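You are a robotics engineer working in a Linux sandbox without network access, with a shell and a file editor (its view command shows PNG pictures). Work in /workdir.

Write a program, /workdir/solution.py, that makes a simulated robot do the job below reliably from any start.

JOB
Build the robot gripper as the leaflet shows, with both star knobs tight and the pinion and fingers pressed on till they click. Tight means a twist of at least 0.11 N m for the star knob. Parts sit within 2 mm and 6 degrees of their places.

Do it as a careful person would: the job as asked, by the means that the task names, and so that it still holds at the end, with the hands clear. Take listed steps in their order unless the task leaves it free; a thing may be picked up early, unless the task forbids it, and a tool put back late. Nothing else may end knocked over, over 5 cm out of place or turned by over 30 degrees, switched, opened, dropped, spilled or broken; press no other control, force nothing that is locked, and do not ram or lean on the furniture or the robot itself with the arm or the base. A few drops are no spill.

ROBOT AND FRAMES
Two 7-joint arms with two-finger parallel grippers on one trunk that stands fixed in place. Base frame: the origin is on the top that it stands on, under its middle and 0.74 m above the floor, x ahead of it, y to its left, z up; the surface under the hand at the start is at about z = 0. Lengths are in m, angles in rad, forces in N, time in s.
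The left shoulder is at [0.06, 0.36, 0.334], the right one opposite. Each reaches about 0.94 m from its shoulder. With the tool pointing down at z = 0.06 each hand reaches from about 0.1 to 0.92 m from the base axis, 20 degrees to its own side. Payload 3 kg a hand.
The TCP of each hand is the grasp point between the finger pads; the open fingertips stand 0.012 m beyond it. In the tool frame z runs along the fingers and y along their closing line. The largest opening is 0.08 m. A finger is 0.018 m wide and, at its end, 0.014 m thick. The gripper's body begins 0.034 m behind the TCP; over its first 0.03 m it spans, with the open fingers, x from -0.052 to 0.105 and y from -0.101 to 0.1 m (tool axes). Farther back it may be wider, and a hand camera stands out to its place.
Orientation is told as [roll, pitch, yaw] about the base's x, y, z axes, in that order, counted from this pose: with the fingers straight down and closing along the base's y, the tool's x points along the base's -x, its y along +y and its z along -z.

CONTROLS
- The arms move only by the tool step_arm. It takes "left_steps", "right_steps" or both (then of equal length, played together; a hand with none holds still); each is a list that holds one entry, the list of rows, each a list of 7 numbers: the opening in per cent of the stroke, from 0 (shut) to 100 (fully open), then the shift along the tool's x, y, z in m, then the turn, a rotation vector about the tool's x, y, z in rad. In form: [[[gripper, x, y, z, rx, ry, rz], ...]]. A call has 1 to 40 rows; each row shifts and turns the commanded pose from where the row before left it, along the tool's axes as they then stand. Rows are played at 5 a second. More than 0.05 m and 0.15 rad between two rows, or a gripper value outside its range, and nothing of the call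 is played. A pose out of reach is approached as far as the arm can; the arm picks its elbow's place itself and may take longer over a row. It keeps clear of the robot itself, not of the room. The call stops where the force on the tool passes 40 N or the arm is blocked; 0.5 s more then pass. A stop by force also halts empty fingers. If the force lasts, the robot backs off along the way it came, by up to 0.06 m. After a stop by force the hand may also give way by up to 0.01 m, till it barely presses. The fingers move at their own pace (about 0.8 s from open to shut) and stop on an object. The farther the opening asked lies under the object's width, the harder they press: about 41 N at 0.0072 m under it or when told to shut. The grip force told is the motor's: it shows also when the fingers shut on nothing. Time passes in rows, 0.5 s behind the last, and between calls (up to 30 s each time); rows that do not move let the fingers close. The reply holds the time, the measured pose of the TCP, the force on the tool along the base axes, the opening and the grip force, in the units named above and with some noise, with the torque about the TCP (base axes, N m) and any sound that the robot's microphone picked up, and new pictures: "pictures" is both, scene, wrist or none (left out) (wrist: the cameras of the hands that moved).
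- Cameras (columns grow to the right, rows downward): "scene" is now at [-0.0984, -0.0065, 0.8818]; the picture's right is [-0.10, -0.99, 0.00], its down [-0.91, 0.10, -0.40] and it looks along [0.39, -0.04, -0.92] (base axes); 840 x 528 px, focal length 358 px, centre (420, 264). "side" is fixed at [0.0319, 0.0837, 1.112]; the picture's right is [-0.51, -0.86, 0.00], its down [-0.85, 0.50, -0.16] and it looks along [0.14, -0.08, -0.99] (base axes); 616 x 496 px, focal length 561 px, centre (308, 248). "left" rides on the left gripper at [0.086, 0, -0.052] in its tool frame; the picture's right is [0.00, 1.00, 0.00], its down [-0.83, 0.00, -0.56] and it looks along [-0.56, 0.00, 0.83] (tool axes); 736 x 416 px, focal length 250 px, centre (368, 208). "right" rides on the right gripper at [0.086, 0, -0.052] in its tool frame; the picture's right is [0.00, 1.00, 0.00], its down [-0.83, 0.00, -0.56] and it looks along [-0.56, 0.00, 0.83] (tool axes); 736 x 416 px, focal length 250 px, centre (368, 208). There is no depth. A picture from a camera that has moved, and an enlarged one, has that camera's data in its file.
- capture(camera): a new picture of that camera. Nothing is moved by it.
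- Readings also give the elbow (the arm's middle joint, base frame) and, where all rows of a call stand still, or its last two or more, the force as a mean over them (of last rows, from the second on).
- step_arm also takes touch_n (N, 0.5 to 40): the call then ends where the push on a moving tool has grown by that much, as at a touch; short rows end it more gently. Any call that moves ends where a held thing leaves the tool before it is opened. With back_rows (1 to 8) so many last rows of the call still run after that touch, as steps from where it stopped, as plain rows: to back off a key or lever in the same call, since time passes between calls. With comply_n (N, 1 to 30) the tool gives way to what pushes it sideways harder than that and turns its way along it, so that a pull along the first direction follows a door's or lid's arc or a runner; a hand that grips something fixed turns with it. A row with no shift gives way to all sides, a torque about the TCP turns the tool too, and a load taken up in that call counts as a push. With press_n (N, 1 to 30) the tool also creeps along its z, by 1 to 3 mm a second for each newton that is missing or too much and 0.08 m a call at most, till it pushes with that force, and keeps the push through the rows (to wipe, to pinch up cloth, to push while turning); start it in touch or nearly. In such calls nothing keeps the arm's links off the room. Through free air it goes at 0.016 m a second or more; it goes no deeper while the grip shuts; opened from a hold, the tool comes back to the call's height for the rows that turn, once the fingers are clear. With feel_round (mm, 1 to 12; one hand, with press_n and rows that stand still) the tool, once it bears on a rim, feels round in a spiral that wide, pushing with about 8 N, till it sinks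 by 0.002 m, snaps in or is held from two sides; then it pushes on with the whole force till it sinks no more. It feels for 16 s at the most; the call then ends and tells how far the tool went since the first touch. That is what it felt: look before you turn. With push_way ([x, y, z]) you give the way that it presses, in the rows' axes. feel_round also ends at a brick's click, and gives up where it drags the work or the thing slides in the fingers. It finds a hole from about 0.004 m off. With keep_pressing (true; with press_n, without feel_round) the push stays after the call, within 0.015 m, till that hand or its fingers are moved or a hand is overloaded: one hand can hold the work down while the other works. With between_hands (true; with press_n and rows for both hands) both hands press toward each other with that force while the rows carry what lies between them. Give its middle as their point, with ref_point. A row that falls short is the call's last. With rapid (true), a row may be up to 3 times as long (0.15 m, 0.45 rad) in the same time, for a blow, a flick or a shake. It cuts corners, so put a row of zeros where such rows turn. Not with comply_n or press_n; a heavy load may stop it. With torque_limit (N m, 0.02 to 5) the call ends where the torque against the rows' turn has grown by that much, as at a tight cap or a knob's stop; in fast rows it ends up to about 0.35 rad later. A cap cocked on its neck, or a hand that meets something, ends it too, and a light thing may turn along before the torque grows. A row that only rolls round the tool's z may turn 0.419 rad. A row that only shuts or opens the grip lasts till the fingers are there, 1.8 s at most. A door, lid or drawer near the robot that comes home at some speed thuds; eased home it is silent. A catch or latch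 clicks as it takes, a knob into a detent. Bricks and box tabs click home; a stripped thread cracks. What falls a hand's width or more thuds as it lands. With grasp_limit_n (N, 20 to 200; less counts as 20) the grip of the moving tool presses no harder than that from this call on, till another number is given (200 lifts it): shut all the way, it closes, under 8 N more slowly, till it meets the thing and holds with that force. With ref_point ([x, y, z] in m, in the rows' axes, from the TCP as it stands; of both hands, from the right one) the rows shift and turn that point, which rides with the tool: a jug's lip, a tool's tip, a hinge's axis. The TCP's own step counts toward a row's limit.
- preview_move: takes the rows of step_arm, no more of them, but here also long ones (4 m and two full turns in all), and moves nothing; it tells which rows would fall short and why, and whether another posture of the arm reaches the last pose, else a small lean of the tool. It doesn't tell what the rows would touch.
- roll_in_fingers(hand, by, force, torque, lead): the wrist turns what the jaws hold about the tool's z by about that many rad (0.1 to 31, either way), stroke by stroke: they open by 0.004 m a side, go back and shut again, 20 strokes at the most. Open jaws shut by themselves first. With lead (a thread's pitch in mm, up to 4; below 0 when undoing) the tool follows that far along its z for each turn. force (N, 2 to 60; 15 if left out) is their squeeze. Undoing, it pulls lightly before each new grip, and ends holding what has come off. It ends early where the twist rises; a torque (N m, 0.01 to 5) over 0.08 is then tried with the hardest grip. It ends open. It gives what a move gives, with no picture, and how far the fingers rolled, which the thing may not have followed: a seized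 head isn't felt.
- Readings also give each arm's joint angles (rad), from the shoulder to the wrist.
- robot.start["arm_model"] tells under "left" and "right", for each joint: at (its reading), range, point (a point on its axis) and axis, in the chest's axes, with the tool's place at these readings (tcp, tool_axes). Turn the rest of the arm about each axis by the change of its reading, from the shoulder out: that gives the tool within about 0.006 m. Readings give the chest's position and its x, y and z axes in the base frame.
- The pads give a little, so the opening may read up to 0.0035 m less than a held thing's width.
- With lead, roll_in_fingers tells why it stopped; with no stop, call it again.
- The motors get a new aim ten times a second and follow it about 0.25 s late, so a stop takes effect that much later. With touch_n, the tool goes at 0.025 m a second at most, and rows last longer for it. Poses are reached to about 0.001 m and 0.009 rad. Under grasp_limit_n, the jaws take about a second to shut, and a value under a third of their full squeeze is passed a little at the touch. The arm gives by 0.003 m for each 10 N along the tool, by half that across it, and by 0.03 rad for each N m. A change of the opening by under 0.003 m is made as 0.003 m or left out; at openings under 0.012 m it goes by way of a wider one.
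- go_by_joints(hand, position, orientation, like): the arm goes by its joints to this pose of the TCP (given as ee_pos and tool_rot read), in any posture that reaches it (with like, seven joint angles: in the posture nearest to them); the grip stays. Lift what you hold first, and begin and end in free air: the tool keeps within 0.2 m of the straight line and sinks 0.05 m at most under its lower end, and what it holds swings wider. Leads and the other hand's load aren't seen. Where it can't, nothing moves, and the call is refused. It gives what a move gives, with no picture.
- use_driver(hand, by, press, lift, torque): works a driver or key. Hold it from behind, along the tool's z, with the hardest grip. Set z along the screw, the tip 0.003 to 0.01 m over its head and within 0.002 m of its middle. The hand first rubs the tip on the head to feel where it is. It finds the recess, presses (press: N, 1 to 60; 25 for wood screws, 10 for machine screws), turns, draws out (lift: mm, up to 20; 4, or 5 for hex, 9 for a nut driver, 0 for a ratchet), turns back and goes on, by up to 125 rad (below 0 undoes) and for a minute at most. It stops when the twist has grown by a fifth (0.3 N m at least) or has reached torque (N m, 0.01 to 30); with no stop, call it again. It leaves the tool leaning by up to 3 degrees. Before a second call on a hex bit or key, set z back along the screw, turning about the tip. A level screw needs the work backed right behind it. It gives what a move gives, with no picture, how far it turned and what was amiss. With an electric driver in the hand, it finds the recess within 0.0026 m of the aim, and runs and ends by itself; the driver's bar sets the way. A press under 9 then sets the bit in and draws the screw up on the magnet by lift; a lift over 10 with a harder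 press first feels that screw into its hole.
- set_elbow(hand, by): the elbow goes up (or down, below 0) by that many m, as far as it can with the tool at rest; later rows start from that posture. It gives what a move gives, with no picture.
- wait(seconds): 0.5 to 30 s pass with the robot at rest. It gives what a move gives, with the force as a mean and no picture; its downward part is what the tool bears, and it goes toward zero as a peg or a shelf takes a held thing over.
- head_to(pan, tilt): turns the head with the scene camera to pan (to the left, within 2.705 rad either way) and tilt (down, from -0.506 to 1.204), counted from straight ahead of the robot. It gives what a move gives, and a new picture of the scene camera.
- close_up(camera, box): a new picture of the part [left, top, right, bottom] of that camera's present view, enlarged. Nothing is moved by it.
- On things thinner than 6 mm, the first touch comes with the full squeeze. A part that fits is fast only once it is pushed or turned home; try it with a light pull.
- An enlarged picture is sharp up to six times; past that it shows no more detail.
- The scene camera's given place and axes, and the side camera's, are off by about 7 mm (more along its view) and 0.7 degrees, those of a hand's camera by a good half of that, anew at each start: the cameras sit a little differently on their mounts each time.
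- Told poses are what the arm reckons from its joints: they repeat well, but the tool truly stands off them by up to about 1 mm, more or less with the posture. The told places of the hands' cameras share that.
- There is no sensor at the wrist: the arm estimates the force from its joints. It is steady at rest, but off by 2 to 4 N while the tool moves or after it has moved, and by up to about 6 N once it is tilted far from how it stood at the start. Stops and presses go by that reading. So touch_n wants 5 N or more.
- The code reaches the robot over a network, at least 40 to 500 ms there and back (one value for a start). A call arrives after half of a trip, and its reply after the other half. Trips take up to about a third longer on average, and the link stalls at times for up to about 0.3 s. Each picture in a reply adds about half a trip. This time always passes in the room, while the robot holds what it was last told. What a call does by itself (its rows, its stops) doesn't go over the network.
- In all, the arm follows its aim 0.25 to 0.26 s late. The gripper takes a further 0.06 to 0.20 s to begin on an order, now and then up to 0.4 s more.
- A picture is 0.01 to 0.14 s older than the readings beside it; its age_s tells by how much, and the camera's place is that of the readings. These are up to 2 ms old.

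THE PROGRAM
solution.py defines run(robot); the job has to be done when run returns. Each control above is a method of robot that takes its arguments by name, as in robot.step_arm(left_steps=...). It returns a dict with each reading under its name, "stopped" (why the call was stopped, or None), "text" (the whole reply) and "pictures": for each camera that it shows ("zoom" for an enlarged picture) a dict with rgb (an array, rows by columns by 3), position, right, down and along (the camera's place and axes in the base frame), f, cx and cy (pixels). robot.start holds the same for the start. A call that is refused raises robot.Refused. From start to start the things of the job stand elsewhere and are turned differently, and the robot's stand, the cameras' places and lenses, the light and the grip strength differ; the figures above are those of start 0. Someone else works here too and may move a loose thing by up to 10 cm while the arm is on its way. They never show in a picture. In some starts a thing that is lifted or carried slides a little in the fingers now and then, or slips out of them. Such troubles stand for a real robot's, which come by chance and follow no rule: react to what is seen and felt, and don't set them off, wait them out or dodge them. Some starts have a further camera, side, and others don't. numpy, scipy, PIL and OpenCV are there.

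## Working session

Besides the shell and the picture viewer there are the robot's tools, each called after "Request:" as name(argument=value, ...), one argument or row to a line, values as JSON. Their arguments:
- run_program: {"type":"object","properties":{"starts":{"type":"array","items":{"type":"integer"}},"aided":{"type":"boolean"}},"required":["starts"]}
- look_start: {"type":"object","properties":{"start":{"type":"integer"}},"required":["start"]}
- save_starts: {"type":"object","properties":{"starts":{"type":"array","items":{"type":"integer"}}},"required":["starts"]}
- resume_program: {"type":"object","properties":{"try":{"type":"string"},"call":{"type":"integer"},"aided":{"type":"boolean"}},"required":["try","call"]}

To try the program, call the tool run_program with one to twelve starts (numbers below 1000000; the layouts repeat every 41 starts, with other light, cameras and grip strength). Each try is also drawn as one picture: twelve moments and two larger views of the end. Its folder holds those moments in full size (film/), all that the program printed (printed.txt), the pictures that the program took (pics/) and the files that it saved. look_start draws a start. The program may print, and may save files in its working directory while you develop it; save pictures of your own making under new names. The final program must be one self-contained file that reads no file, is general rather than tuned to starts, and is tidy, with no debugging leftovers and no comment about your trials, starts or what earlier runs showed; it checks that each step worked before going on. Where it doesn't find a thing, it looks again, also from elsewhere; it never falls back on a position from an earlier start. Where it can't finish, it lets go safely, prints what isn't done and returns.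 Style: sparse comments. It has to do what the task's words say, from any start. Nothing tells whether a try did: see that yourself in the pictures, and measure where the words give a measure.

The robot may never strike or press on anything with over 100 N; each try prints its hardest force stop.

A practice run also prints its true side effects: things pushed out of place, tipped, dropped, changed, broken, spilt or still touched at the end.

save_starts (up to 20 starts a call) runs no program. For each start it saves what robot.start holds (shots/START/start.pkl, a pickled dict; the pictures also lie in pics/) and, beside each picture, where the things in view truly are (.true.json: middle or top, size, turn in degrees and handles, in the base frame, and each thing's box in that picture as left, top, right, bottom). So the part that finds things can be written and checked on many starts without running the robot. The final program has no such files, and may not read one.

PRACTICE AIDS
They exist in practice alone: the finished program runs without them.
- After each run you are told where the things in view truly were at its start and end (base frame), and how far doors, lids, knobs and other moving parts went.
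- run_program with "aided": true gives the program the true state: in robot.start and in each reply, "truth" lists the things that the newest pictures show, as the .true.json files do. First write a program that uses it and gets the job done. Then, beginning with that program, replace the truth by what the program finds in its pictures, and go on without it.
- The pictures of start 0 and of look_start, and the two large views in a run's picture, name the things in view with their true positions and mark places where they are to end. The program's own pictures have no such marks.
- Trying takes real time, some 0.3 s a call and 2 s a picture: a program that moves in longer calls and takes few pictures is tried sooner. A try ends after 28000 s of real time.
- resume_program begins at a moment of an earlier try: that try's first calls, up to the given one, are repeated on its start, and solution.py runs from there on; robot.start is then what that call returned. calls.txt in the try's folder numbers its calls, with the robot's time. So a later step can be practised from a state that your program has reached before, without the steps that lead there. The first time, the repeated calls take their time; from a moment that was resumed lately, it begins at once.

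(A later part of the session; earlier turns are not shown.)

View /workdir/v/m.png

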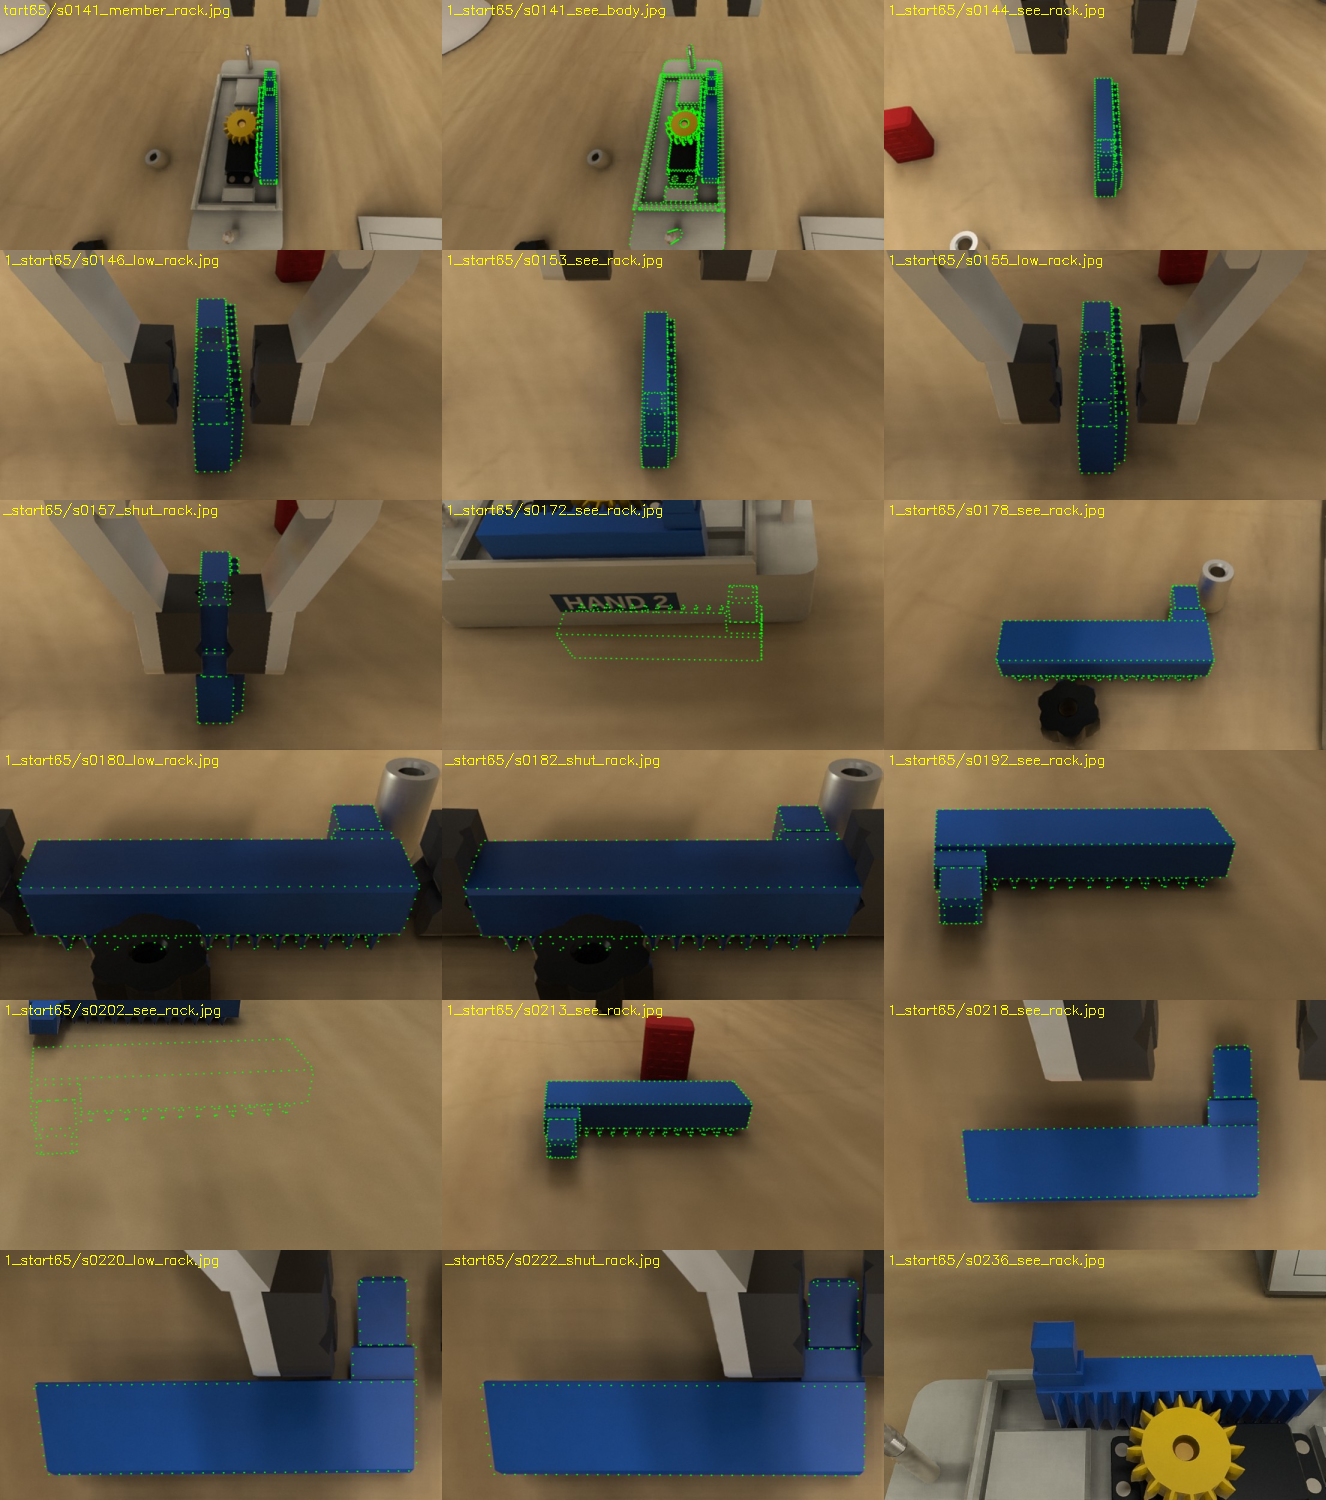

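```bash
cd /workdir && lg(){ awk -v a=$2 -v b=$3 '{n=substr($1,2)+0} n>=a && n<=b' runs/$1/log.txt | grep -v "stops so far: [0-9]*, the hardest at [0-9]* N$" | cut -c1-${4:-200}; }; lg 031_start65 145 150; echo; lg 031_start65 192 194; echo; lg 031_start65 210 226 | grep -v swing; echo; lg 031_start64 96 101;  lg 031_start52 199 202
```

```text
[145 t251]    rows 13 miss [ 0.6 -0.1  0.9 -1.   5.   4.8] F [0.6 0.6 0.9] w 0.0192
[146 t251]   low 0.54 [-0.3 -0.8  0.   0.   0.  -1.1] joint [ 0.2  0.2  0.6  0.   0.  -1. ]
[147 t252]    rows 2 miss [ 0.5 -0.3  0.8 -1.   5.   4.8] F [0.6 0.8 0.9] w 0.0122
[148 t253]    rows 2 miss [ 0.5 -0.3  0.8 -1.   5.   4.8] F [0.6 0.6 0.9] w 0.0122
[148 t253] TROUBLE Trouble("the jaws didn't get hold of the rack") 
[149 t255]    rows 2 miss [-0.1  0.  -0.   0.   0.   0. ] F [0.5 0.5 1. ] w 0.0203
[150 t256]    rows 3 miss [-0.2  0.5 -0.4  0.   0.   0. ] F [ 0.8  0.1 -0.3] w 0.0203

[192 t339] identify rack right [np.float64(0.68), np.float64(0.68)] [-0.   0.3 -0.6] up [ 0. -1.  0.] z 7.6
[193 t343]    rows 13 miss [ 0.5  0.1 -4.   2.   1.2 -0.1] F [0.3 0.4 6.7] w 0.0216
[193 t343] TROUBLE Trouble('something is in the way next to the rack') 
[194 t344]    rows 3 miss [-0.4  0.   3.4 -2.   2.  -0. ] F [-0.6  0.9 -1.6] w 0.0216

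[210 t376]   shift rack 148 498 4 [np.float64(3.3), np.float64(3.1), np.float64(3.5), np.float64(4.6), np.float64(3.3)]
[211 t387]    rows 2 miss [ 0.1  0.1  0.3 -0.   2.   1.8] F [0.4 0.9 1.3] w 0.0208
[213 t391] identify rack right [np.float64(0.59), np.float64(0.58)] [ 0.7  0.8 -0.7] up [ 0. -1.  0.] z 7.6
[214 t396]       > step_arm {'touch_n': 12} stops so far: 1, the hardest at 40 N | stopped in row 13 (right hand): the force on the tool changed by as much as was asked; the commanded pose now lies on
[214 t396]    rows 13 miss [-2.1  0.2 -2.6 -2.  -3.9 -3.4] F [-1.6  0.2 -1. ] w 0.0208
[214 t396] TROUBLE Trouble('something is in the way next to the rack') 
[215 t397]    rows 3 miss [-0.4 -0.5 -0.4 -0.   2.   0. ] F [-1.5 -0.5 -3.5] w 0.0208
[216 t397]   shift rack 148 513 3 [np.float64(3.6), np.float64(3.7), np.float64(3.7), np.float64(3.8), np.float64(3.8)]
[218 t406] identify rack right [np.float64(0.53), np.float64(0.52)] [ 0.8  0.3 -0.2] up [ 0. -1.  0.] z 8.1
[219 t411]    rows 13 miss [ 0.4 -0.4 -0.1 -3.2  3.6 -1.8] F [-0.8 -0.1 -1.5] w 0.0208
[220 t411]   low 0.43 [-0.9 -0.2  0.   0.   0.   7.4] joint [-0.5 -0.1 -0.3  0.   0.   4.1]
[221 t412]    rows 2 miss [ 0.4 -0.4 -0.  -5.2  3.6 -1.8] F [-0.9  0.  -1.5] w 0.0105
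[222 t412]   shut rack 0.0105 0.53 [ 0.4  0.  -0.3  0.  13.7 -0. ] hold [ 0.   0.7 -0.2  4.2  9.4 -5.5]
[223 t414]    rows 3 miss [ 1.   0.   0.3 -3.2 -0.4 -1.8] F [ 0.1  0.  -2.9] w 0.0105
[225 t421]       > step_arm {'touch_n': 10} stops so far: 1, the hardest at 40 N | stopped in row 12 (right hand): the held thing left the tool; the commanded pose is now the measured one
[225 t421]    rows 12 miss [-1.1 -0.3 -2.2 -0.3 -0.6  1.2] F [-1.8  1.9 -0.8] w 0.0
[225 t421] TROUBLE Lost('the rack slipped out of the right hand') 
[226 t422]    rows 2 miss [-0.   0.   0.2  0.   0.   0. ] F [-1.8  1.6 -0.8] w 0.0081
[226 t422] search rack [0.192 0.13  0.   ]

[96 t194] identify rack left [np.float64(0.72), np.float64(0.57)] [-1.9  4.5 -0.1] up [0. 0. 1.] z -0.6
[97 t199]    rows 13 miss [-0.  -0.2  0.7 -2.   2.   2.5] F [ 0.9 -0.3  2. ] w 0.019
[98 t199]   low 0.63 [-0.7 -0.1  0.   0.   0.  -0.3] joint [-0.  -0.3  0.3  0.   0.  -1.8]
[99 t201]    rows 2 miss [-0.1 -0.4  0.5 -2.   2.   2.5] F [ 1.  -0.3  2.1] w 0.0122
[100 t202]    rows 2 miss [-0.1 -0.4  0.5 -2.   2.   2.5] F [ 0.9 -0.3  2. ] w 0.0122
[100 t202] TROUBLE Trouble("the jaws didn't get hold of the rack") 
[101 t204]    rows 2 miss [-0.  -0.   0.1  0.   0.   0. ] F [ 1.  -0.3  2. ] w 0.0201
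[199 t360]    rows 13 miss [ 0.1  0.2  0.7  0.   2.  -1.6] F [-1.3  1.7  3.6] w 0.019
[200 t360]   low 0.5 [ 0.1  0.4  0.   0.   0.  -0.8] joint [ 0.   0.2  0.2  0.   0.  -1.2]
[201 t362]    rows 2 miss [ 0.1  0.2  0.6  0.   0.  -1.6] F [-1.4  1.8  3.7] w 0.012
[202 t363]    rows 2 miss [ 0.1  0.2  0.6  0.   0.  -1.6] F [-1.4  1.7  3.5] w 0.012
[202 t363] TROUBLE Trouble("the jaws didn't get hold of the rack") 
```

```bash
cd /workdir && grep -h -B3 "slid in the jaws" runs/031_start*/log.txt | grep "held" | sed 's/.*held //' | sort | cut -c1-110; echo; echo "all racks:"; grep -h "held rack" runs/031_start*/log.txt | sed 's/.*held rack //' | cut -c1-70 | head -50
```

```text
cover 0.06 0.39 5.3 [-0.   0.3  6.4  0.3 -0.7 -5.2] w 0.0549
cover 0.12 0.63 2.3 [-0.   0.1  2.6  1.2 -1.7 -8.4] w 0.0552
finger 0.48 0.73 0.2 [-0.1 -0.1  0.2  5.4 -3.3  7.3] w 0.0141
finger 0.5 0.79 0.2 [ 0.2  0.1 -0.2  1.3  5.8 -6.5] w 0.014
finger 0.53 0.79 0.3 [ 0.4 -0.1 -0.3  4.1 -5.4 24.4] w 0.0139
finger 0.54 0.78 0.2 [ 0.3 -0.1 -0.4  2.2  8.4  2.8] w 0.014
knob 0.08 0.3 1.2 [-0.1  0.   1.3 -0.3 12.7  3.3] w 0.0187
knob 0.15 0.39 1.0 [-0.1 -0.   1.2  0.4  4.  -3.1] w 0.0186
rack 0.24 0.5 0.7 [ 0.9  0.1  0.4  2.3 -5.6 -2.2] w 0.0062
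rack 0.26 0.48 0.2 [-0.1  0.   0.1  2.3 -4.4 -7. ] w 0.0064
rack 0.26 0.57 0.3 [-0.1  0.1  0.2 -0.5  9.4  6.7] w 0.0062
rack 0.3 0.54 0.2 [-0.1  0.1  0.1 -1.   9.2  2.4] w 0.0065
rack 0.3 0.64 0.4 [  1.    0.1   0.2   0.2 -18.2   4.2] w 0.0063
rack 0.32 0.54 0.2 [ 0.2 -0.1 -0.2 -1.7  6.6  6.1] w 0.0065
rack 0.32 0.6 0.2 [ 0.1  0.1 -0.  -1.   5.3  3.3] w 0.0064
rack 0.32 0.63 0.3 [ -0.    0.    0.4   1.1 -10.    6.5] w 0.0065
rack 0.33 0.64 0.2 [ 0.2 -0.1  0.  -1.1  4.5 -3.6] w 0.0061
rack 0.37 0.64 0.1 [ 0.1 -0.  -0.  -1.2  3.6  4.1] w 0.0061
rack 0.42 0.63 0.1 [-0.1  0.   0.1  1.8 -3.1  4.6] w 0.0062
rack 0.5 0.72 0.1 [ 0.1 -0.  -0.1 -0.3  3.9  3.1] w 0.0063
servo 0.17 0.42 4.6 [ 0.7 -0.   4.5 -0.2 23.7  4.4] w 0.0189
spacer 0.12 0.8 0.6 [ 0.5 -0.   0.3 -0.1  4.1  0. ] w 0.0105
tip 0.24 0.78 1.1 [ 0.  -0.   1.1  1.2  2.2 -1.2] w 0.0202
tip 0.55 0.78 0.2 [ 0.9  0.1 -0.5  1.   2.4  0.7] w 0.0202

all racks:
0.5 0.72 0.1 [ 0.1 -0.  -0.1 -0.3  3.9  3.1] w 0.0063
0.33 0.49 0.4 [  0.2   0.2  -0.2  -1.2 -29.2   4.6] w 0.0063
0.42 0.5 0.1 [-0.5 -0.   0.5 -0.6 -6.4 -0.2] w 0.0063
0.45 0.53 0.2 [-0.2 -0.1  0.5  0.1 15.1 -0.3] w 0.0065
0.24 0.5 0.7 [ 0.9  0.1  0.4  2.3 -5.6 -2.2] w 0.0062
0.44 0.54 0.1 [-0.5 -0.1  0.4  2.2 -3.4 -2.9] w 0.0065
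0.26 0.48 0.2 [-0.1  0.   0.1  2.3 -4.4 -7. ] w 0.0064
0.35 0.5 0.2 [-0.2 -0.   0.1  2.1 -6.4 -0.5] w 0.0064
0.35 0.52 0.1 [-0.  -0.   0.2  3.1 -3.3 -4. ] w 0.0064
0.42 0.63 0.1 [-0.1  0.   0.1  1.8 -3.1  4.6] w 0.0062
0.54 0.68 0.1 [-0.1  0.   0.1  1.1 -3.8  1.2] w 0.0064
0.51 0.62 0.3 [ 0.4 -0.2 -0.1 -1.  14.5  3.8] w 0.0062
0.26 0.57 0.3 [-0.1  0.1  0.2 -0.5  9.4  6.7] w 0.0062
0.35 0.51 0.2 [-0.2  0.1  0.2  0.5  7.9  1.6] w 0.0062
0.43 0.58 0.1 [ 0.2  0.  -0.1  1.4 -1.5 -5.1] w 0.0062
0.32 0.6 0.2 [ 0.1  0.1 -0.  -1.   5.3  3.3] w 0.0064
0.56 0.7 0.1 [-0.4 -0.   0.3  0.5 -2.   3.2] w 0.0064
0.58 0.59 0.1 [-0.1  0.   0.2 -0.1  4.9 -0.3] w 0.0064
0.3 0.54 0.2 [-0.1  0.1  0.1 -1.   9.2  2.4] w 0.0065
0.48 0.55 0.1 [-0.1  0.   0.2 -0.7  9.3  0.5] w 0.0065
0.39 0.58 0.3 [ 0.9 -0.1 -0.4  0.1 -8.7  1.8] w 0.0063
0.45 0.61 0.6 [  0.8   0.1  -0.1   0.3 -22.4   0.2] w 0.0061
0.33 0.64 0.2 [ 0.2 -0.1  0.  -1.1  4.5 -3.6] w 0.0061
0.37 0.64 0.1 [ 0.1 -0.  -0.  -1.2  3.6  4.1] w 0.0061
0.63 0.64 0.0 [ 0.   0.   0.  -1.   3.8 -0.8] w 0.0061
0.39 0.51 0.3 [ 0.1 -0.   0.2 -0.5 30.9 -1.4] w 0.0062
0.32 0.54 0.2 [ 0.2 -0.1 -0.2 -1.7  6.6  6.1] w 0.0065
0.45 0.54 0.1 [-0.   0.  -0.  -1.7  8.2 -4.3] w 0.0065
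0.32 0.63 0.3 [ -0.    0.    0.4   1.1 -10.    6.5] w 0.0065
0.48 0.67 0.1 [-0.  -0.   0.  -0.6 -0.1 -6.1] w 0.0065
0.5 0.64 0.2 [ 0.2 -0.1 -0.  -0.  10.9  4.2] w 0.0063
0.3 0.64 0.4 [  1.    0.1   0.2   0.2 -18.2   4.2] w 0.0063
0.6 0.69 0.1 [ 0.2 -0.  -0.1  0.5 -3.3 -0.6] w 0.0063
0.44 0.59 0.1 [ 0.7  0.1 -0.3  2.  -2.8  0.6] w 0.0063
0.49 0.63 0.1 [-0.1  0.1  0.1 -0.1 10.1  0.5] w 0.0063
```

```bash
cd /workdir; ls; wc -l src/*; cat src/00_head.py src/10_shape.py src/15_parts.py
```

```text
build.py
dev
mont2.py
montage.py
old
pics
runs
shots
solution.py
src
start0
truth.py
v
    85 src/00_head.py
   119 src/10_shape.py
   123 src/15_parts.py
   175 src/20_fit.py
   214 src/25_find.py
    68 src/30_kin.py
    40 src/35_balls.py
   179 src/40_space.py
   178 src/50_arm.py
   115 src/60_rig.py
   211 src/65_scout.py
   289 src/70_handling.py
   153 src/75_plan.py
   236 src/80_build.py
    88 src/90_run.py
  2273 total
"""Builds the robot gripper kit. Part frames and models are in mm, everything else in m."""
import itertools
import math
from collections import namedtuple
from functools import partial

import cv2
import numpy as np
from scipy.sparse.csgraph import dijkstra
from scipy.spatial import ConvexHull
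from scipy.spatial.distance import cdist
from scipy.spatial.transform import Rotation

MM = 0.001
PI = math.pi
X, Y, Z = np.eye(3)
UP = Z
DOWN = np.diag([-1.0, 1.0, -1.0])
HANDS = ("left", "right")


# ---------------------------------------------------------------- poses

def pose(p=(0, 0, 0), R=None):
    T = np.eye(4)
    T[:3, 3] = p
    if R is not None:
        T[:3, :3] = R
    return T


def turn(v):
    return cv2.Rodrigues(np.array(v, float))[0]


def rotvec(R):
    return Rotation.from_matrix(R).as_rotvec()


def rz(a):
    return turn((0, 0, a))


def at(x=0.0, y=0.0, z=0.0, yaw=0.0):
    return pose(np.array([x, y, z]) * MM, rz(yaw))


def inv(T):
    return pose(-T[:3, :3].T @ T[:3, 3], T[:3, :3].T)


def put(T, P):
    return np.asarray(P) @ T[:3, :3].T + T[:3, 3]


def nudge(T, d):
    """Shifts and turns T along its own axes."""
    return T @ pose(d[:3], turn(d[3:]))


def offset(A, B):
    """The nudge that takes A to B."""
    D = inv(A) @ B
    return np.r_[D[:3, 3], rotvec(D[:3, :3])]


def lifted(T, h):
    return pose(UP * h) @ T


def heading(T):
    return math.atan2(T[1, 0], T[0, 0])


def wrap(a, period=2 * PI):
    return (a + period / 2) % period - period / 2


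def unit(v):
    return v / np.maximum(np.linalg.norm(v, axis=-1, keepdims=True), 1e-12)


def dist(a, b=0.0):
    return float(np.linalg.norm(np.asarray(a) - b))


# ---------------------------------------------------------------- part models

def rect(x0, x1, y0, y1, z, r=0.0, n=4):
    if not r:
        return np.array([[x1, y1, z], [x0, y1, z], [x0, y0, z], [x1, y0, z]], float)
    hubs = rect(x0 + r, x1 - r, y0 + r, y1 - r, z)
    arcs = [(k + np.linspace(0, 1, n + 1)) * PI / 2 for k in range(4)]
    return np.vstack([c + r * np.c_[np.cos(a), np.sin(a), 0 * a] for c, a in zip(hubs, arcs)])


def block(x0, x1, y0, y1, z0, z1, bevel=0.0, r=0.0):
    """Rings of a box whose top edge is bevelled inward (outward below 0, as at a hole's mouth)."""
    rings = [rect(x0, x1, y0, y1, z0, r), rect(x0, x1, y0, y1, z1 - abs(bevel), r)]
    if bevel:
        rings.append(rect(x0 + bevel, x1 - bevel, y0 + bevel, y1 - bevel, z1, r and max(r - bevel, 0.3)))
    return rings


def lathe(x, y, profile, n=32):
    a = np.arange(n) * 2 * PI / n
    return [np.c_[x + r * np.cos(a), y + r * np.sin(a), z + 0 * a] for r, z in profile]


def planes(points):
    return np.unique(np.round(ConvexHull(points).equations, 7), axis=0)


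def span(hull, P, D):
    """Where the rays P + t D enter and leave a convex hull."""
    gap = P @ hull[:, :3].T + hull[:, 3]
    rate = D @ hull[:, :3].T
    rate[np.abs(rate) < 1e-9] = 1e-9
    t = -gap / rate
    return np.where(rate < 0, t, -np.inf).max(1), np.where(rate > 0, t, np.inf).min(1)


class Shape:
    """A part as lofted solids and holes, with sample points along its edges."""

    def __init__(self, spacing=1.0):
        self.spacing, self.lumps, self.solids, self.holes, self.rows = spacing * MM, [], [], [], []

    def add(self, rings, hole=False, solid=True, mute=(), ribs=True, frame=None):
        V = np.array(rings) * MM
        W = np.roll(V, -1, 1)
        side = unit(np.cross(W[:-1] - V[:-1] + W[1:] - V[1:], V[1:] - V[:-1] + W[1:] - W[:-1]))
        cap = np.broadcast_to(UP, V[:1].shape)
        faces = np.concatenate([-cap, -side if hole else side, cap])
        edges = [(V[k], W[k], faces[k], faces[k + 1]) for k in range(len(V)) if k not in mute]
        if ribs:
            edges += [(V[k - 1], V[k], np.roll(faces[k], 1, 0), faces[k]) for k in range(1, len(V))]
        F = np.eye(4) if frame is None else frame
        corners = put(F, V.reshape(-1, 3))
        if hole:
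            self.holes.append(planes(corners))
        else:
            self.lumps.append(corners)
            self.solids += [(corners, planes(corners))] * solid
        for group in edges:
            for a, b, n1, n2 in zip(*group):
                n = max(1, round(dist(a, b) / self.spacing))
                for t in (np.arange(n) + 0.5) / n:
                    self.rows.append(np.r_[put(F, a + t * (b - a)), F[:3, :3] @ unit(b - a), F[:3, :3] @ n1,
                                           F[:3, :3] @ n2, dist(a, b) / n / MM, len(self.holes) * hole])
        return self

    def done(self):
        A = self.rows = np.array(self.rows)
        self.P, self.tangent, self.n1, self.n2 = A[:, 0:3], A[:, 3:6], A[:, 6:9], A[:, 9:12]
        self.length, self.hole = A[:, 12], A[:, 13]
        self.crease = (self.n1 * self.n2).sum(1) < 0.85
        self.corners = np.vstack(self.lumps)
        self.low, self.high = self.corners.min(0), self.corners.max(0)
        self.middle = (self.low + self.high) / 2
        self.radius = dist(self.high, self.low) / 2
        return self

    def hides(self, P, eye):
        D = unit(eye - P)
        hidden = np.zeros(len(P), bool)
        for corners, hull in self.solids:
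            hub = corners.mean(0)
            near = np.linalg.norm(np.cross(hub - P, D), axis=1) < np.linalg.norm(corners - hub, axis=1).max()
            near &= ~hidden
            enter, leave = span(hull + [0, 0, 0, 0.03 * MM], P[near], D[near])
            hidden[near] = leave > np.maximum(enter, 0.05 * MM)
        return hidden

    def outline(self, T, eye, others=()):
        """Indices of the samples that can be seen from eye."""
        e = put(inv(T), eye)
        f1, f2 = ((e - self.P) * self.n1).sum(1) > 0, ((e - self.P) * self.n2).sum(1) > 0
        idx = np.flatnonzero((f1 ^ f2) | (self.crease & f1 & f2))
        P = self.P[idx]
        for k, hull in enumerate(self.holes):
            inside = self.hole[idx] == k + 1
            D = unit(e - P[inside])
            P[inside] += D * np.clip(span(hull - [0, 0, 0, 0.01 * MM], P[inside], D)[1], 0, 0.05)[:, None]
        seen = ~self.hides(P, e)
        for shape, S in others:
            seen[seen] = ~shape.hides(put(inv(S) @ T, P[seen]), put(inv(S), eye))
        return idx[seen]


def merged(members):
    """One shape from several (shape, frame)."""
    whole = Shape()
    for shape, T in members:
        rows = shape.rows.copy()
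        rows[:, :12] = (rows[:, :12].reshape(-1, 3) @ T[:3, :3].T).reshape(-1, 12)
        rows[:, :3] += T[:3, 3]
        rows[:, 13] += (shape.hole > 0) * len(whole.holes)
        whole.rows += list(rows)
        whole.lumps += [put(T, corners) for corners in shape.lumps]
        whole.solids += [(put(T, corners), hull @ inv(T)) for corners, hull in shape.solids]
        whole.holes += [hull @ inv(T) for hull in shape.holes]
    return whole.done()


def body_shape():
    s = Shape(1.5).add(block(-74, 74, -28, 28, 1.3, 30, r=7))
    s.add(block(-30.3, 10.3, -10.3, 10.3, 3.6, 30, -1.2), hole=True)
    s.add(block(-48.4, -38.9, -10.3, 10.3, 30, 35, 1.2)).add(block(21.9, 48.4, -10.3, 10.3, 30, 35, 1.2))
    for F in (at(), at(yaw=PI)):
        s.add(block(-52, 52, 24.27, 28, 30, 37, 1.2), frame=F).add(block(48.3, 52, -24.3, 24.3, 30, 37, 1.2), frame=F)
        s.add(lathe(64, 0, [(2.5, 30), (2.5, 58.5), (1.5, 60)], 16), frame=F, mute=(1, 2))
    return s.done()


def servo_shape():
    s = Shape().add(block(-20, 20, -10, 10, 0.6, 33.1, 0.6, 1.5)).add(block(-27, 27, -9, 9, 26, 28, r=2.2))
    s.add(lathe(10, 0, [(6.1, 33), (6.1, 33.9)]), mute=(0,))
    s.add(lathe(10, 0, [(3, 34), (3, 40), (2.12, 40.9)], 24), mute=(0,))
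    s.add(block(-20.1, 20.1, -10.1, 10.1, 11.6, 24.7, r=1.5), solid=False, ribs=False)
    for x, y in itertools.product((-24.05, 24.05), (-5, 5)):
        s.add(lathe(x, y, [(1.92, 28), (1.92, 28.05)], 16), solid=False, mute=(0,), ribs=False)
    return s.done()


def pinion_shape():
    def tooth(root, waist, tip, z):
        half = np.array([[13.3, tip, z], [11.65, waist, z], [10.1, root, z]])
        return np.vstack([half, half[::-1] * [1, -1, 1]])

    s = Shape().add(lathe(0, 0, [(10.1, 0), (10.1, 8)]), mute=(0,), ribs=False)
    s.add(lathe(0, 0, [(3.06, 0), (3.06, 8)]), hole=True, mute=(0,), ribs=False)
    for k in range(16):
        s.add([tooth(1.19, 1.14, 0.35, 0), tooth(1.19, 1.14, 0.35, 6.4), tooth(0.39, 0.39, 0.15, 8)],
              frame=at(yaw=k * PI / 8), mute=(1,))
    return s.done()


def rack_shape():
    def tooth(root, tip, z):
        return np.array([[tip, 8.25, z], [-tip, 8.25, z], [-root, 5.1, z], [root, 5.1, z]])

    s = Shape().add(block(-36, 36, -5.1, 5.1, 0.5, 17)).add(block(24, 36, -3.5, 3.5, 17, 23.9))
    s.add(block(25.5, 34.5, -3.5, 3.5, 23.9, 35.9, 1.1))
    for k in range(14):
        s.add([tooth(1.9, 0.44, 0.5), tooth(1.9, 0.44, 15.6), tooth(0.66, 0.1, 17.2)],
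              frame=at((k - 6.5) * 1.5 * PI), mute=(1,))
    return s.done()


def spacer_shape():
    s = Shape().add(lathe(0, 0, [(6, 0.45), (6, 17.7), (5.7, 18)], 48), mute=(1,))
    return s.add(lathe(0, 0, [(2.85, 0), (2.85, 17.16), (3.69, 18)]), hole=True, mute=(0,), ribs=False).done()


def cover_shape():
    s = Shape(1.5).add(block(-74, 74, -28, 28, 0.05, 5, r=7))
    for F in (at(), at(yaw=PI)):
        s.add(lathe(64, 0, [(2.84, 0), (2.84, 4.2), (3.65, 5)], 24), hole=True, ribs=False, mute=(0,), frame=F)
        s.add(block(10.5, 49.6, -23, -15.1, 0, 5, -0.84), hole=True, mute=(0,), frame=F)
    return s.done()


def knob_shape():
    def star(valley, flank, spread, peak, z):
        a = (np.arange(6)[:, None] * PI / 3 + [-PI / 6, -spread, 0, spread]).ravel()
        r = np.tile([valley, flank, peak, flank], 6)
        return np.c_[r * np.cos(a), r * np.sin(a), z + 0 * a]

    s = Shape().add([star(8.48, 9.23, 0.315, 10.49, 4.2), star(8.48, 9.23, 0.315, 10.49, 12.4),
                     star(8.3, 9.43, 0.258, 9.83, 13)], solid=False, mute=(1,))
    s.add(lathe(0, 0, [(8.2, 4.2), (8.2, 12.95)], 12), mute=(0, 1), ribs=False)
    s.add(lathe(0, 0, [(6, 0), (6, 4.2)], 12), mute=(0, 1), ribs=False)
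    return s.add(lathe(0, 0, [(2.8, 0), (2.8, 12.43), (3.37, 13)]), hole=True, mute=(0,), ribs=False).done()


def finger_shape():
    s = Shape().add(block(-8.5, 8.5, -8, 26.5, 0, 16, 0.8)).add(block(-4, 4, -7, 7, 16, 56, 1.4))
    socket = pose((0, 19 * MM, 0), turn((0, PI, 0)))
    return s.add(block(-4.62, 4.62, -3.63, 3.63, -12, 0, -1.04), hole=True, frame=socket).done()


def tip_shape():
    s = Shape().add(block(-7.33, 7.33, -10.3, 10.3, 0, 28, 1.45, 2.6))
    return s.add(block(-4.2, 4.2, -7.2, 7.2, -24, 0, -1.0), hole=True, frame=pose(R=turn((0, PI, 0)))).done()


SHAPES = {"body": body_shape(), "servo": servo_shape(), "pinion": pinion_shape(), "rack": rack_shape(),
          "spacer": spacer_shape(), "cover": cover_shape(), "knob": knob_shape(), "finger": finger_shape(),
          "tip": tip_shape()}

JAW = (Shape(3).add([rect(-9.3, 9.3, 0.2, 16, -4.5), rect(-9.3, 9.3, 0.2, 14.5, 12.3)])
       .add([rect(-10, 10, 10, 29, -40), rect(-10, 10, 14, 28, -20), rect(-9.3, 9.3, 8, 16, -4.5)]).done())
BULK = {"body": [(-74, 74, -28, 28, 0, 37), (61.5, 66.5, -2.5, 2.5, 37, 60), (-66.5, -61.5, -2.5, 2.5, 37, 60)],
        "servo": [(-27, 27, -10, 10, 0, 34), (7, 13, -3, 3, 34, 41)],
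        "pinion": [(-12.5, 12.5, -12.5, 12.5, 0, 8)],
        "rack": [(-36, 36, -5.1, 8.3, 0, 17), (24, 36, -3.5, 3.5, 17, 36)],
        "spacer": [(-6, 6, -6, 6, 0, 18)],
        "cover": [(-74, 74, -28, 28, 0, 5)],
        "knob": [(-10, 10, -10, 10, 0, 13)],
        "finger": [(-8.5, 8.5, -8, 26.5, 0, 16), (-4, 4, -7, 7, 16, 56)],
        "tip": [(-7.4, 7.4, -10.3, 10.3, 0, 28)]}
SPINS = {"pinion": 16, "spacer": 16, "knob": 6, "tip": 2, "cover": 2}
SIDES = {"servo": (Y, -Y, X, -X, -Z), "pinion": (X + Y / 5, -Z), "rack": (Y, -Y, -Z), "spacer": (X,), "knob": (Y, -Z),
         "finger": (X, -X, Y, -Y), "tip": (X, Y, -Z)}


def grounded(shape, T, height=0.0):
    """T, raised or lowered till the shape's lowest corner is at that height."""
    return lifted(T, height - put(T, shape.corners)[:, 2].min())


def rests(kind):
    """The poses in which a part can lie on the table, upright first."""
    shape, bulk = SHAPES[kind], np.array(BULK[kind]).reshape(-1, 3, 2) * MM
    centre = np.average(bulk.mean(2), 0, np.diff(bulk).prod((1, 2)))
    hull = planes(shape.corners)
    feet = centre - (hull[:, :3] @ centre + hull[:, 3])[:, None] * hull[:, :3]
    stable = hull[(feet @ hull[:, :3].T + hull[:, 3]).max(1) < 1e-6]
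    found = [at(z=12), at()] if kind == "cover" else [at()]
    for side in SIDES.get(kind, ()):
        *down, height = stable[(stable[:, :3] @ side).argmin()]
        found.append(pose(-height * UP, Rotation.align_vectors([-UP], [down])[0].as_matrix()))
    return found


RESTS = {kind: rests(kind) for kind in SHAPES}
```

```bash
cd /workdir; cat src/65_scout.py
```

```text
# ---------------------------------------------------------------- looking for things

CELLS = np.array(list(itertools.product(np.arange(-0.04, 0.66, 0.02), np.arange(-0.9, 0.62, 0.02), [0.01])))
SURE = 0.33


def overlap(a, b, margin):
    """Whether the middle of one of two things lies in the other, as seen from above."""
    return any(clearance(s.boxes(), t.boxes()[0][0][:3, 3] * [1, 1, 0] + np.linspace(0, 0.02, 5)[:, None] * UP).min() < margin
               for s, t in ((a, b), (b, a)))


class Scout(Rig):
    def __init__(self, robot):
        super().__init__(robot)
        self.tone, self.decoys, self.body = None, [], None

    def head_view(self, pan=0.0):
        return View(self.link.call("head_to", pan=pan, tilt=1.2)["pictures"]["scene"])

    def survey(self):
        """Clears the view, then finds the kit and all that stands around it."""
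        self.things, self.bulky, self.clutter = [], [], [Clutter(at(600), (0.44, 2.4, 0.29))]
        for arm in self.arms:
            arm.glide(pose((-0.04, 0, max(0.36 - arm.T[2, 3], 0))) @ arm.T)
        for arm in self.arms:
            self.park(arm)
        views = {"scene": self.head_view(), **{arm.hand: arm.wide() for arm in self.arms}}
        self.tone, self.clutter = table_tone(views["scene"]), []
        masks = {view: colours(view, self.tone) for view in views.values()}
        seen = [(score, thing, view) for view in masks for score, thing in bulky_things(view, masks[view])]
        for score, thing, view in sorted(seen, key=lambda s: -s[0]):
            if all(dist(thing.T[:2, 3], t.T[:2, 3]) > (0.4 if t.kind == thing.kind else 0.15) for t in self.bulky):
                thing.refit(view, masks[view])
                self.bulky.append(thing)
                note("bulky", thing.kind, view.tool is None, round(score, 2), thing.T[:2, 3], round(math.degrees(heading(thing.T))))  #DEV
        cells = CELLS
        for camera, view in views.items():
            cells = self.scan(camera, view, cells, SHAPES)
        for view in masks:
            self.map_clutter(view, masks[view])

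    def map_clutter(self, view, masks):
        known = self.everything()
        for patch, P in islands(view, ~masks["wood"], masks["wood"], 100 * MM ** 2, 0.02, 0.6):
            outline = view.ground(cv2.findNonZero(patch)[:, 0], 0.008)[:, :2]
            middle, size, angle = cv2.minAreaRect(outline.astype(np.float32))
            steep = dist(P[:2], view.eye[:2]) < 1.2 * view.eye[2]
            if steep and max(size) < 0.17 and min(size) > 0.008 and masks["odd"][patch > 0].mean() > 0.3:
                thing = Clutter(pose((*middle, 0), rz(math.radians(angle))), (*size, min(0.8 * min(size), 0.06)), view)
                if not any(overlap(thing, t, 0.005 if t.source is view else 0.02) for t in known):
                    self.clutter.append(thing)

    def scan(self, camera, view, cells, kinds):
        """Looks closely at those cells of the table that a wide picture shows, and gives back the others."""
        masks = colours(view, self.tone)
        px = float(view.scale(view.ground(view.size / 2)))
        table = masks["wood"].astype(np.uint8)
        for patch, _ in islands(view, ~masks["wood"], masks["wood"], 0, 0.02, 0.5):
            table |= cv2.dilate(patch, disc(2))
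        self.record(view, view, [k for k in kinds if SHAPES[k].radius * px > 22])
        uv = view.project(cells)
        facing = unit(view.eye - cells)
        todo = view.shows(uv, 6) & (sample(table, uv) > 0) & (facing[:, 2] > 0.62) & (facing @ view.T[:3, 2] < -0.3)
        done = np.zeros(len(cells), bool)
        size = np.round(view.size * np.clip(0.75 * MM * px, 1 / 6, 0.6)).astype(int)
        corners = np.array(list(itertools.product(*(np.linspace(0, n, 25).astype(int) for n in view.size - size))))
        rim = np.minimum(0.025 * px, size / 8)
        inside = (np.abs(uv - (corners + size / 2)[:, None]) < size / 2 - rim).all(2)
        while (inside @ (todo & ~done).astype(int)).max() > min(25, len(cells) // 20):
            best = (inside @ (todo & ~done).astype(int)).argmax()
            picture = self.link.zoom(camera, corners[best], size)
            picture = dict(picture, position=view.told[:3, 3])
            self.record(View(picture, offset(view.told, view.T), view.tool, view.screens), view, kinds)
            done |= inside[best] & todo
        return cells[~done]

    def record(self, view, source, kinds):
        masks = colours(view, self.tone)
        if self.body in self.things:
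            view.screens = view.screens + [(self.body.shape, self.body.T)]
        for kind in kinds:
            rivals = self.loose(kind)
            shape = self.body.shape if kind == "body" and self.body and len(self.body.members) > 1 else None
            for merit, T in spot(view, masks, kind, shape):
                if kind in ("pinion", "knob") and T[2, 2] < -0.98:
                    T = T @ pose(R=turn((PI, 0, 0)))
                T = grounded(SHAPES[kind], T, RESTS[kind][0][2, 3])
                thing = Thing(kind, T, merit - 0.15 * (kind == "spacer" and T[2, 2] < 0.9), source)
                twins = [t for t in rivals if dist(t.middle, thing.middle) < 0.02 + thing.shape.radius / 2][:1]
                rivals = [t for t in rivals if t not in twins]
                twins += [t for t in self.things if t.kind != kind and overlap(thing, t, 0.004)]
                refuted = any(k == kind and dist(P, thing.middle) < 0.02 for k, P in self.decoys)
                refuted |= any(clearance(t.boxes(), np.linspace(thing.middle, view.eye, 60)).min() == 0 for t in self.bulky)
                beaten = any(t.merit + 0.15 * (t.kind == kind and t.source is not source) > thing.merit for t in twins)
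                if thing.merit > SURE and not refuted and not beaten:
                    note("  seen", kind, round(thing.merit, 2), thing.middle, "up", T[2, :3], round(math.degrees(heading(T))))  #DEV
                    self.things = [t for t in self.things if t not in twins] + [thing]
                    self.clutter = [c for c in self.clutter if not (c.source and overlap(c, thing, 0.005))]

    def loose(self, kind):
        return [t for t in self.things if t.kind == kind]

    def hover(self, P, height, count):
        """Yields an arm each time that its camera is over P, seeing it from another side."""
        options = [(c + self.effort(a, q) + 2 * (not a.calibrated), a, q, yaw)
                   for a in self.arms for c, q, yaw in self.viewpoints(a, P, height)]
        for _ in range(count):
            if options:
                _, arm, q, yaw = min(options, key=lambda o: o[0])
                options = [o for o in options if abs(wrap(o[3] - yaw)) > 1.8]
                self.engage(arm, q)
                if not arm.load:
                    arm.jaws(0.08)
                yield arm

    def lookouts(self, near):
        """Yields (camera, wide picture, cells to scan) from one place after another, beginning near that place."""
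        def around(P):
            return CELLS[np.linalg.norm(CELLS - P, axis=1) < 0.2]

        for arm in self.hover(near, 0.24, 2) if near is not None else ():
            yield arm.hand, arm.wide(), around(near)
        for arm in self.arms:
            self.park(arm)
        for pan in (0.9, -0.9) if near is None else ():
            yield "scene", self.head_view(pan), around(np.zeros(3))
        yield "scene", self.head_view(), CELLS
        for arm in self.arms:
            yield arm.hand, arm.wide(), CELLS
        places = [(0.12, 0.12), (0.12, -0.12), (0.4, 0.2), (0.4, -0.2), (0.3, -0.6), (0.3, 0.5), (0.1, -0.65)]
        for P in [t.middle * [1, 1, 0] for t in [self.body] if t] + [np.array([*p, 0]) for p in places]:
            for arm in self.hover(P, 0.24, 2):
                yield arm.hand, arm.wide(), around(P)

    def search(self, kind, near=None):
        """Looks about until it sees a part of that kind that it didn't know of."""
        before = len(self.loose(kind))
        say("search", kind, near)  #DEV
        for camera, view, cells in self.lookouts(near):
            self.scan(camera, view, cells, [kind])
            if len(self.loose(kind)) > before:
                return
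        raise Trouble(f"no {kind} is to be seen")

    def identify(self, arm, thing):
        """Measures a thing from close by, and gives the picture."""
        view = arm.look(thing.points(), 0.028 if thing.source else 0.012)
        masks, fits = colours(view, self.tone), []
        if thing is not self.body and self.body in self.things:
            view.screens.append((self.body.shape, self.body.T))
        doubtful = arm.calibrated and thing.upright and thing.kind in ("body", "servo") and (thing.source or len(thing.members) == 1)
        for yaw in (0, PI) if doubtful else (0,):
            T, quality = slide(view, thing.shape, thing.T @ at(yaw=yaw), 0.012 if thing.source else 0.006, thing.spin)
            fits.append((quality * (1.1 if thing.upright else 1), T))
        if max(f[0] for f in fits) < 0.33 or thing is not self.body:
            fits += spot(view, masks, thing.kind, thing.shape if len(thing.members) > 1 else None)
        others = [t.middle for t in self.loose(thing.kind) if t is not thing]
        merit, T = max((f for f in fits if all(dist(put(f[1], thing.shape.middle), P) > 0.015 for P in others)),
                       key=lambda f: f[0], default=(0, T))
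        snap("see_" + thing.kind, view, [(thing.shape, T)])  #DEV
        note("identify", thing.kind, arm.hand, [round(f[0], 2) for f in fits], mm(put(T, thing.shape.middle) - thing.middle), "up", T[2, :3], "z", mm(T[2, 3]))  #DEV
        if merit < (0.2 if thing is self.body else 0.27):
            self.things.remove(thing)
            if thing.merit < 0.5:
                self.decoys.append((thing.kind, thing.middle))
            raise Lost(f"the {thing.kind} isn't where it was", thing.kind, thing.middle * [1, 1, 0] if thing.merit > 0.5 else None)
        self.correct(thing.source, (put(T, thing.shape.middle) - thing.middle) * [1, 1, 0])
        thing.T, thing.merit, thing.source = T, 1.0, None
        self.clutter = [c for c in self.clutter if not (c.source and overlap(c, thing, 0.005))]
        return view

    def correct(self, source, error):
        """What one picture showed is off by about the same amount all over."""
        if source and dist(error) < source.slack:
            source.slack = 0.012
            for thing in self.everything():
                if thing.source is source:
                    thing.T = pose(error) @ thing.T

    def glance(self, arm, clutter=False):
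        """Measures the leaflet or carton next to a hand anew and, if asked, maps what else lies there."""
        near = [t for t in self.bulky if clearance(t.boxes(), arm.T[:3, 3] - UP * 0.02) < 0.14]
        if arm.calibrated and (near or clutter):
            view = arm.wide()
            masks = colours(view, self.tone)
            for thing in near:
                thing.refit(view, masks)
            if clutter:
                self.map_clutter(view, masks)

    def calibrate(self, arm):
        """Finds how the hand's camera sits, from four views of the body."""
        if arm.calibrated:
            return
        body, views = self.body, []
        arm.jaws(0.08)
        sets = list(itertools.combinations(self.viewpoints(arm, body.middle, 0.11), 4))
        if not sets:
            raise Trouble(f"the {arm.hand} hand can't get over the body")
        best = min(sets, key=lambda s: sum(o[0] for o in s) + 2 * abs(sum(np.exp(1j * o[2]) for o in s)))
        for _, q, _ in sorted(best, key=lambda o: o[1][6], reverse=bool(arm.q[6] > 0)):
            self.engage(arm, q)
            views.append(arm.look(body.points(), 0.012) if views else self.identify(arm, body))
        result = hand_eye(views, body.shape, lifted(body.T, -body.T[2, 3]))
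        if result is None:
            raise Trouble("the views of the body don't agree")
        (arm.mount, body.T), arm.calibrated = result, True
        self.identify(arm, body)
```

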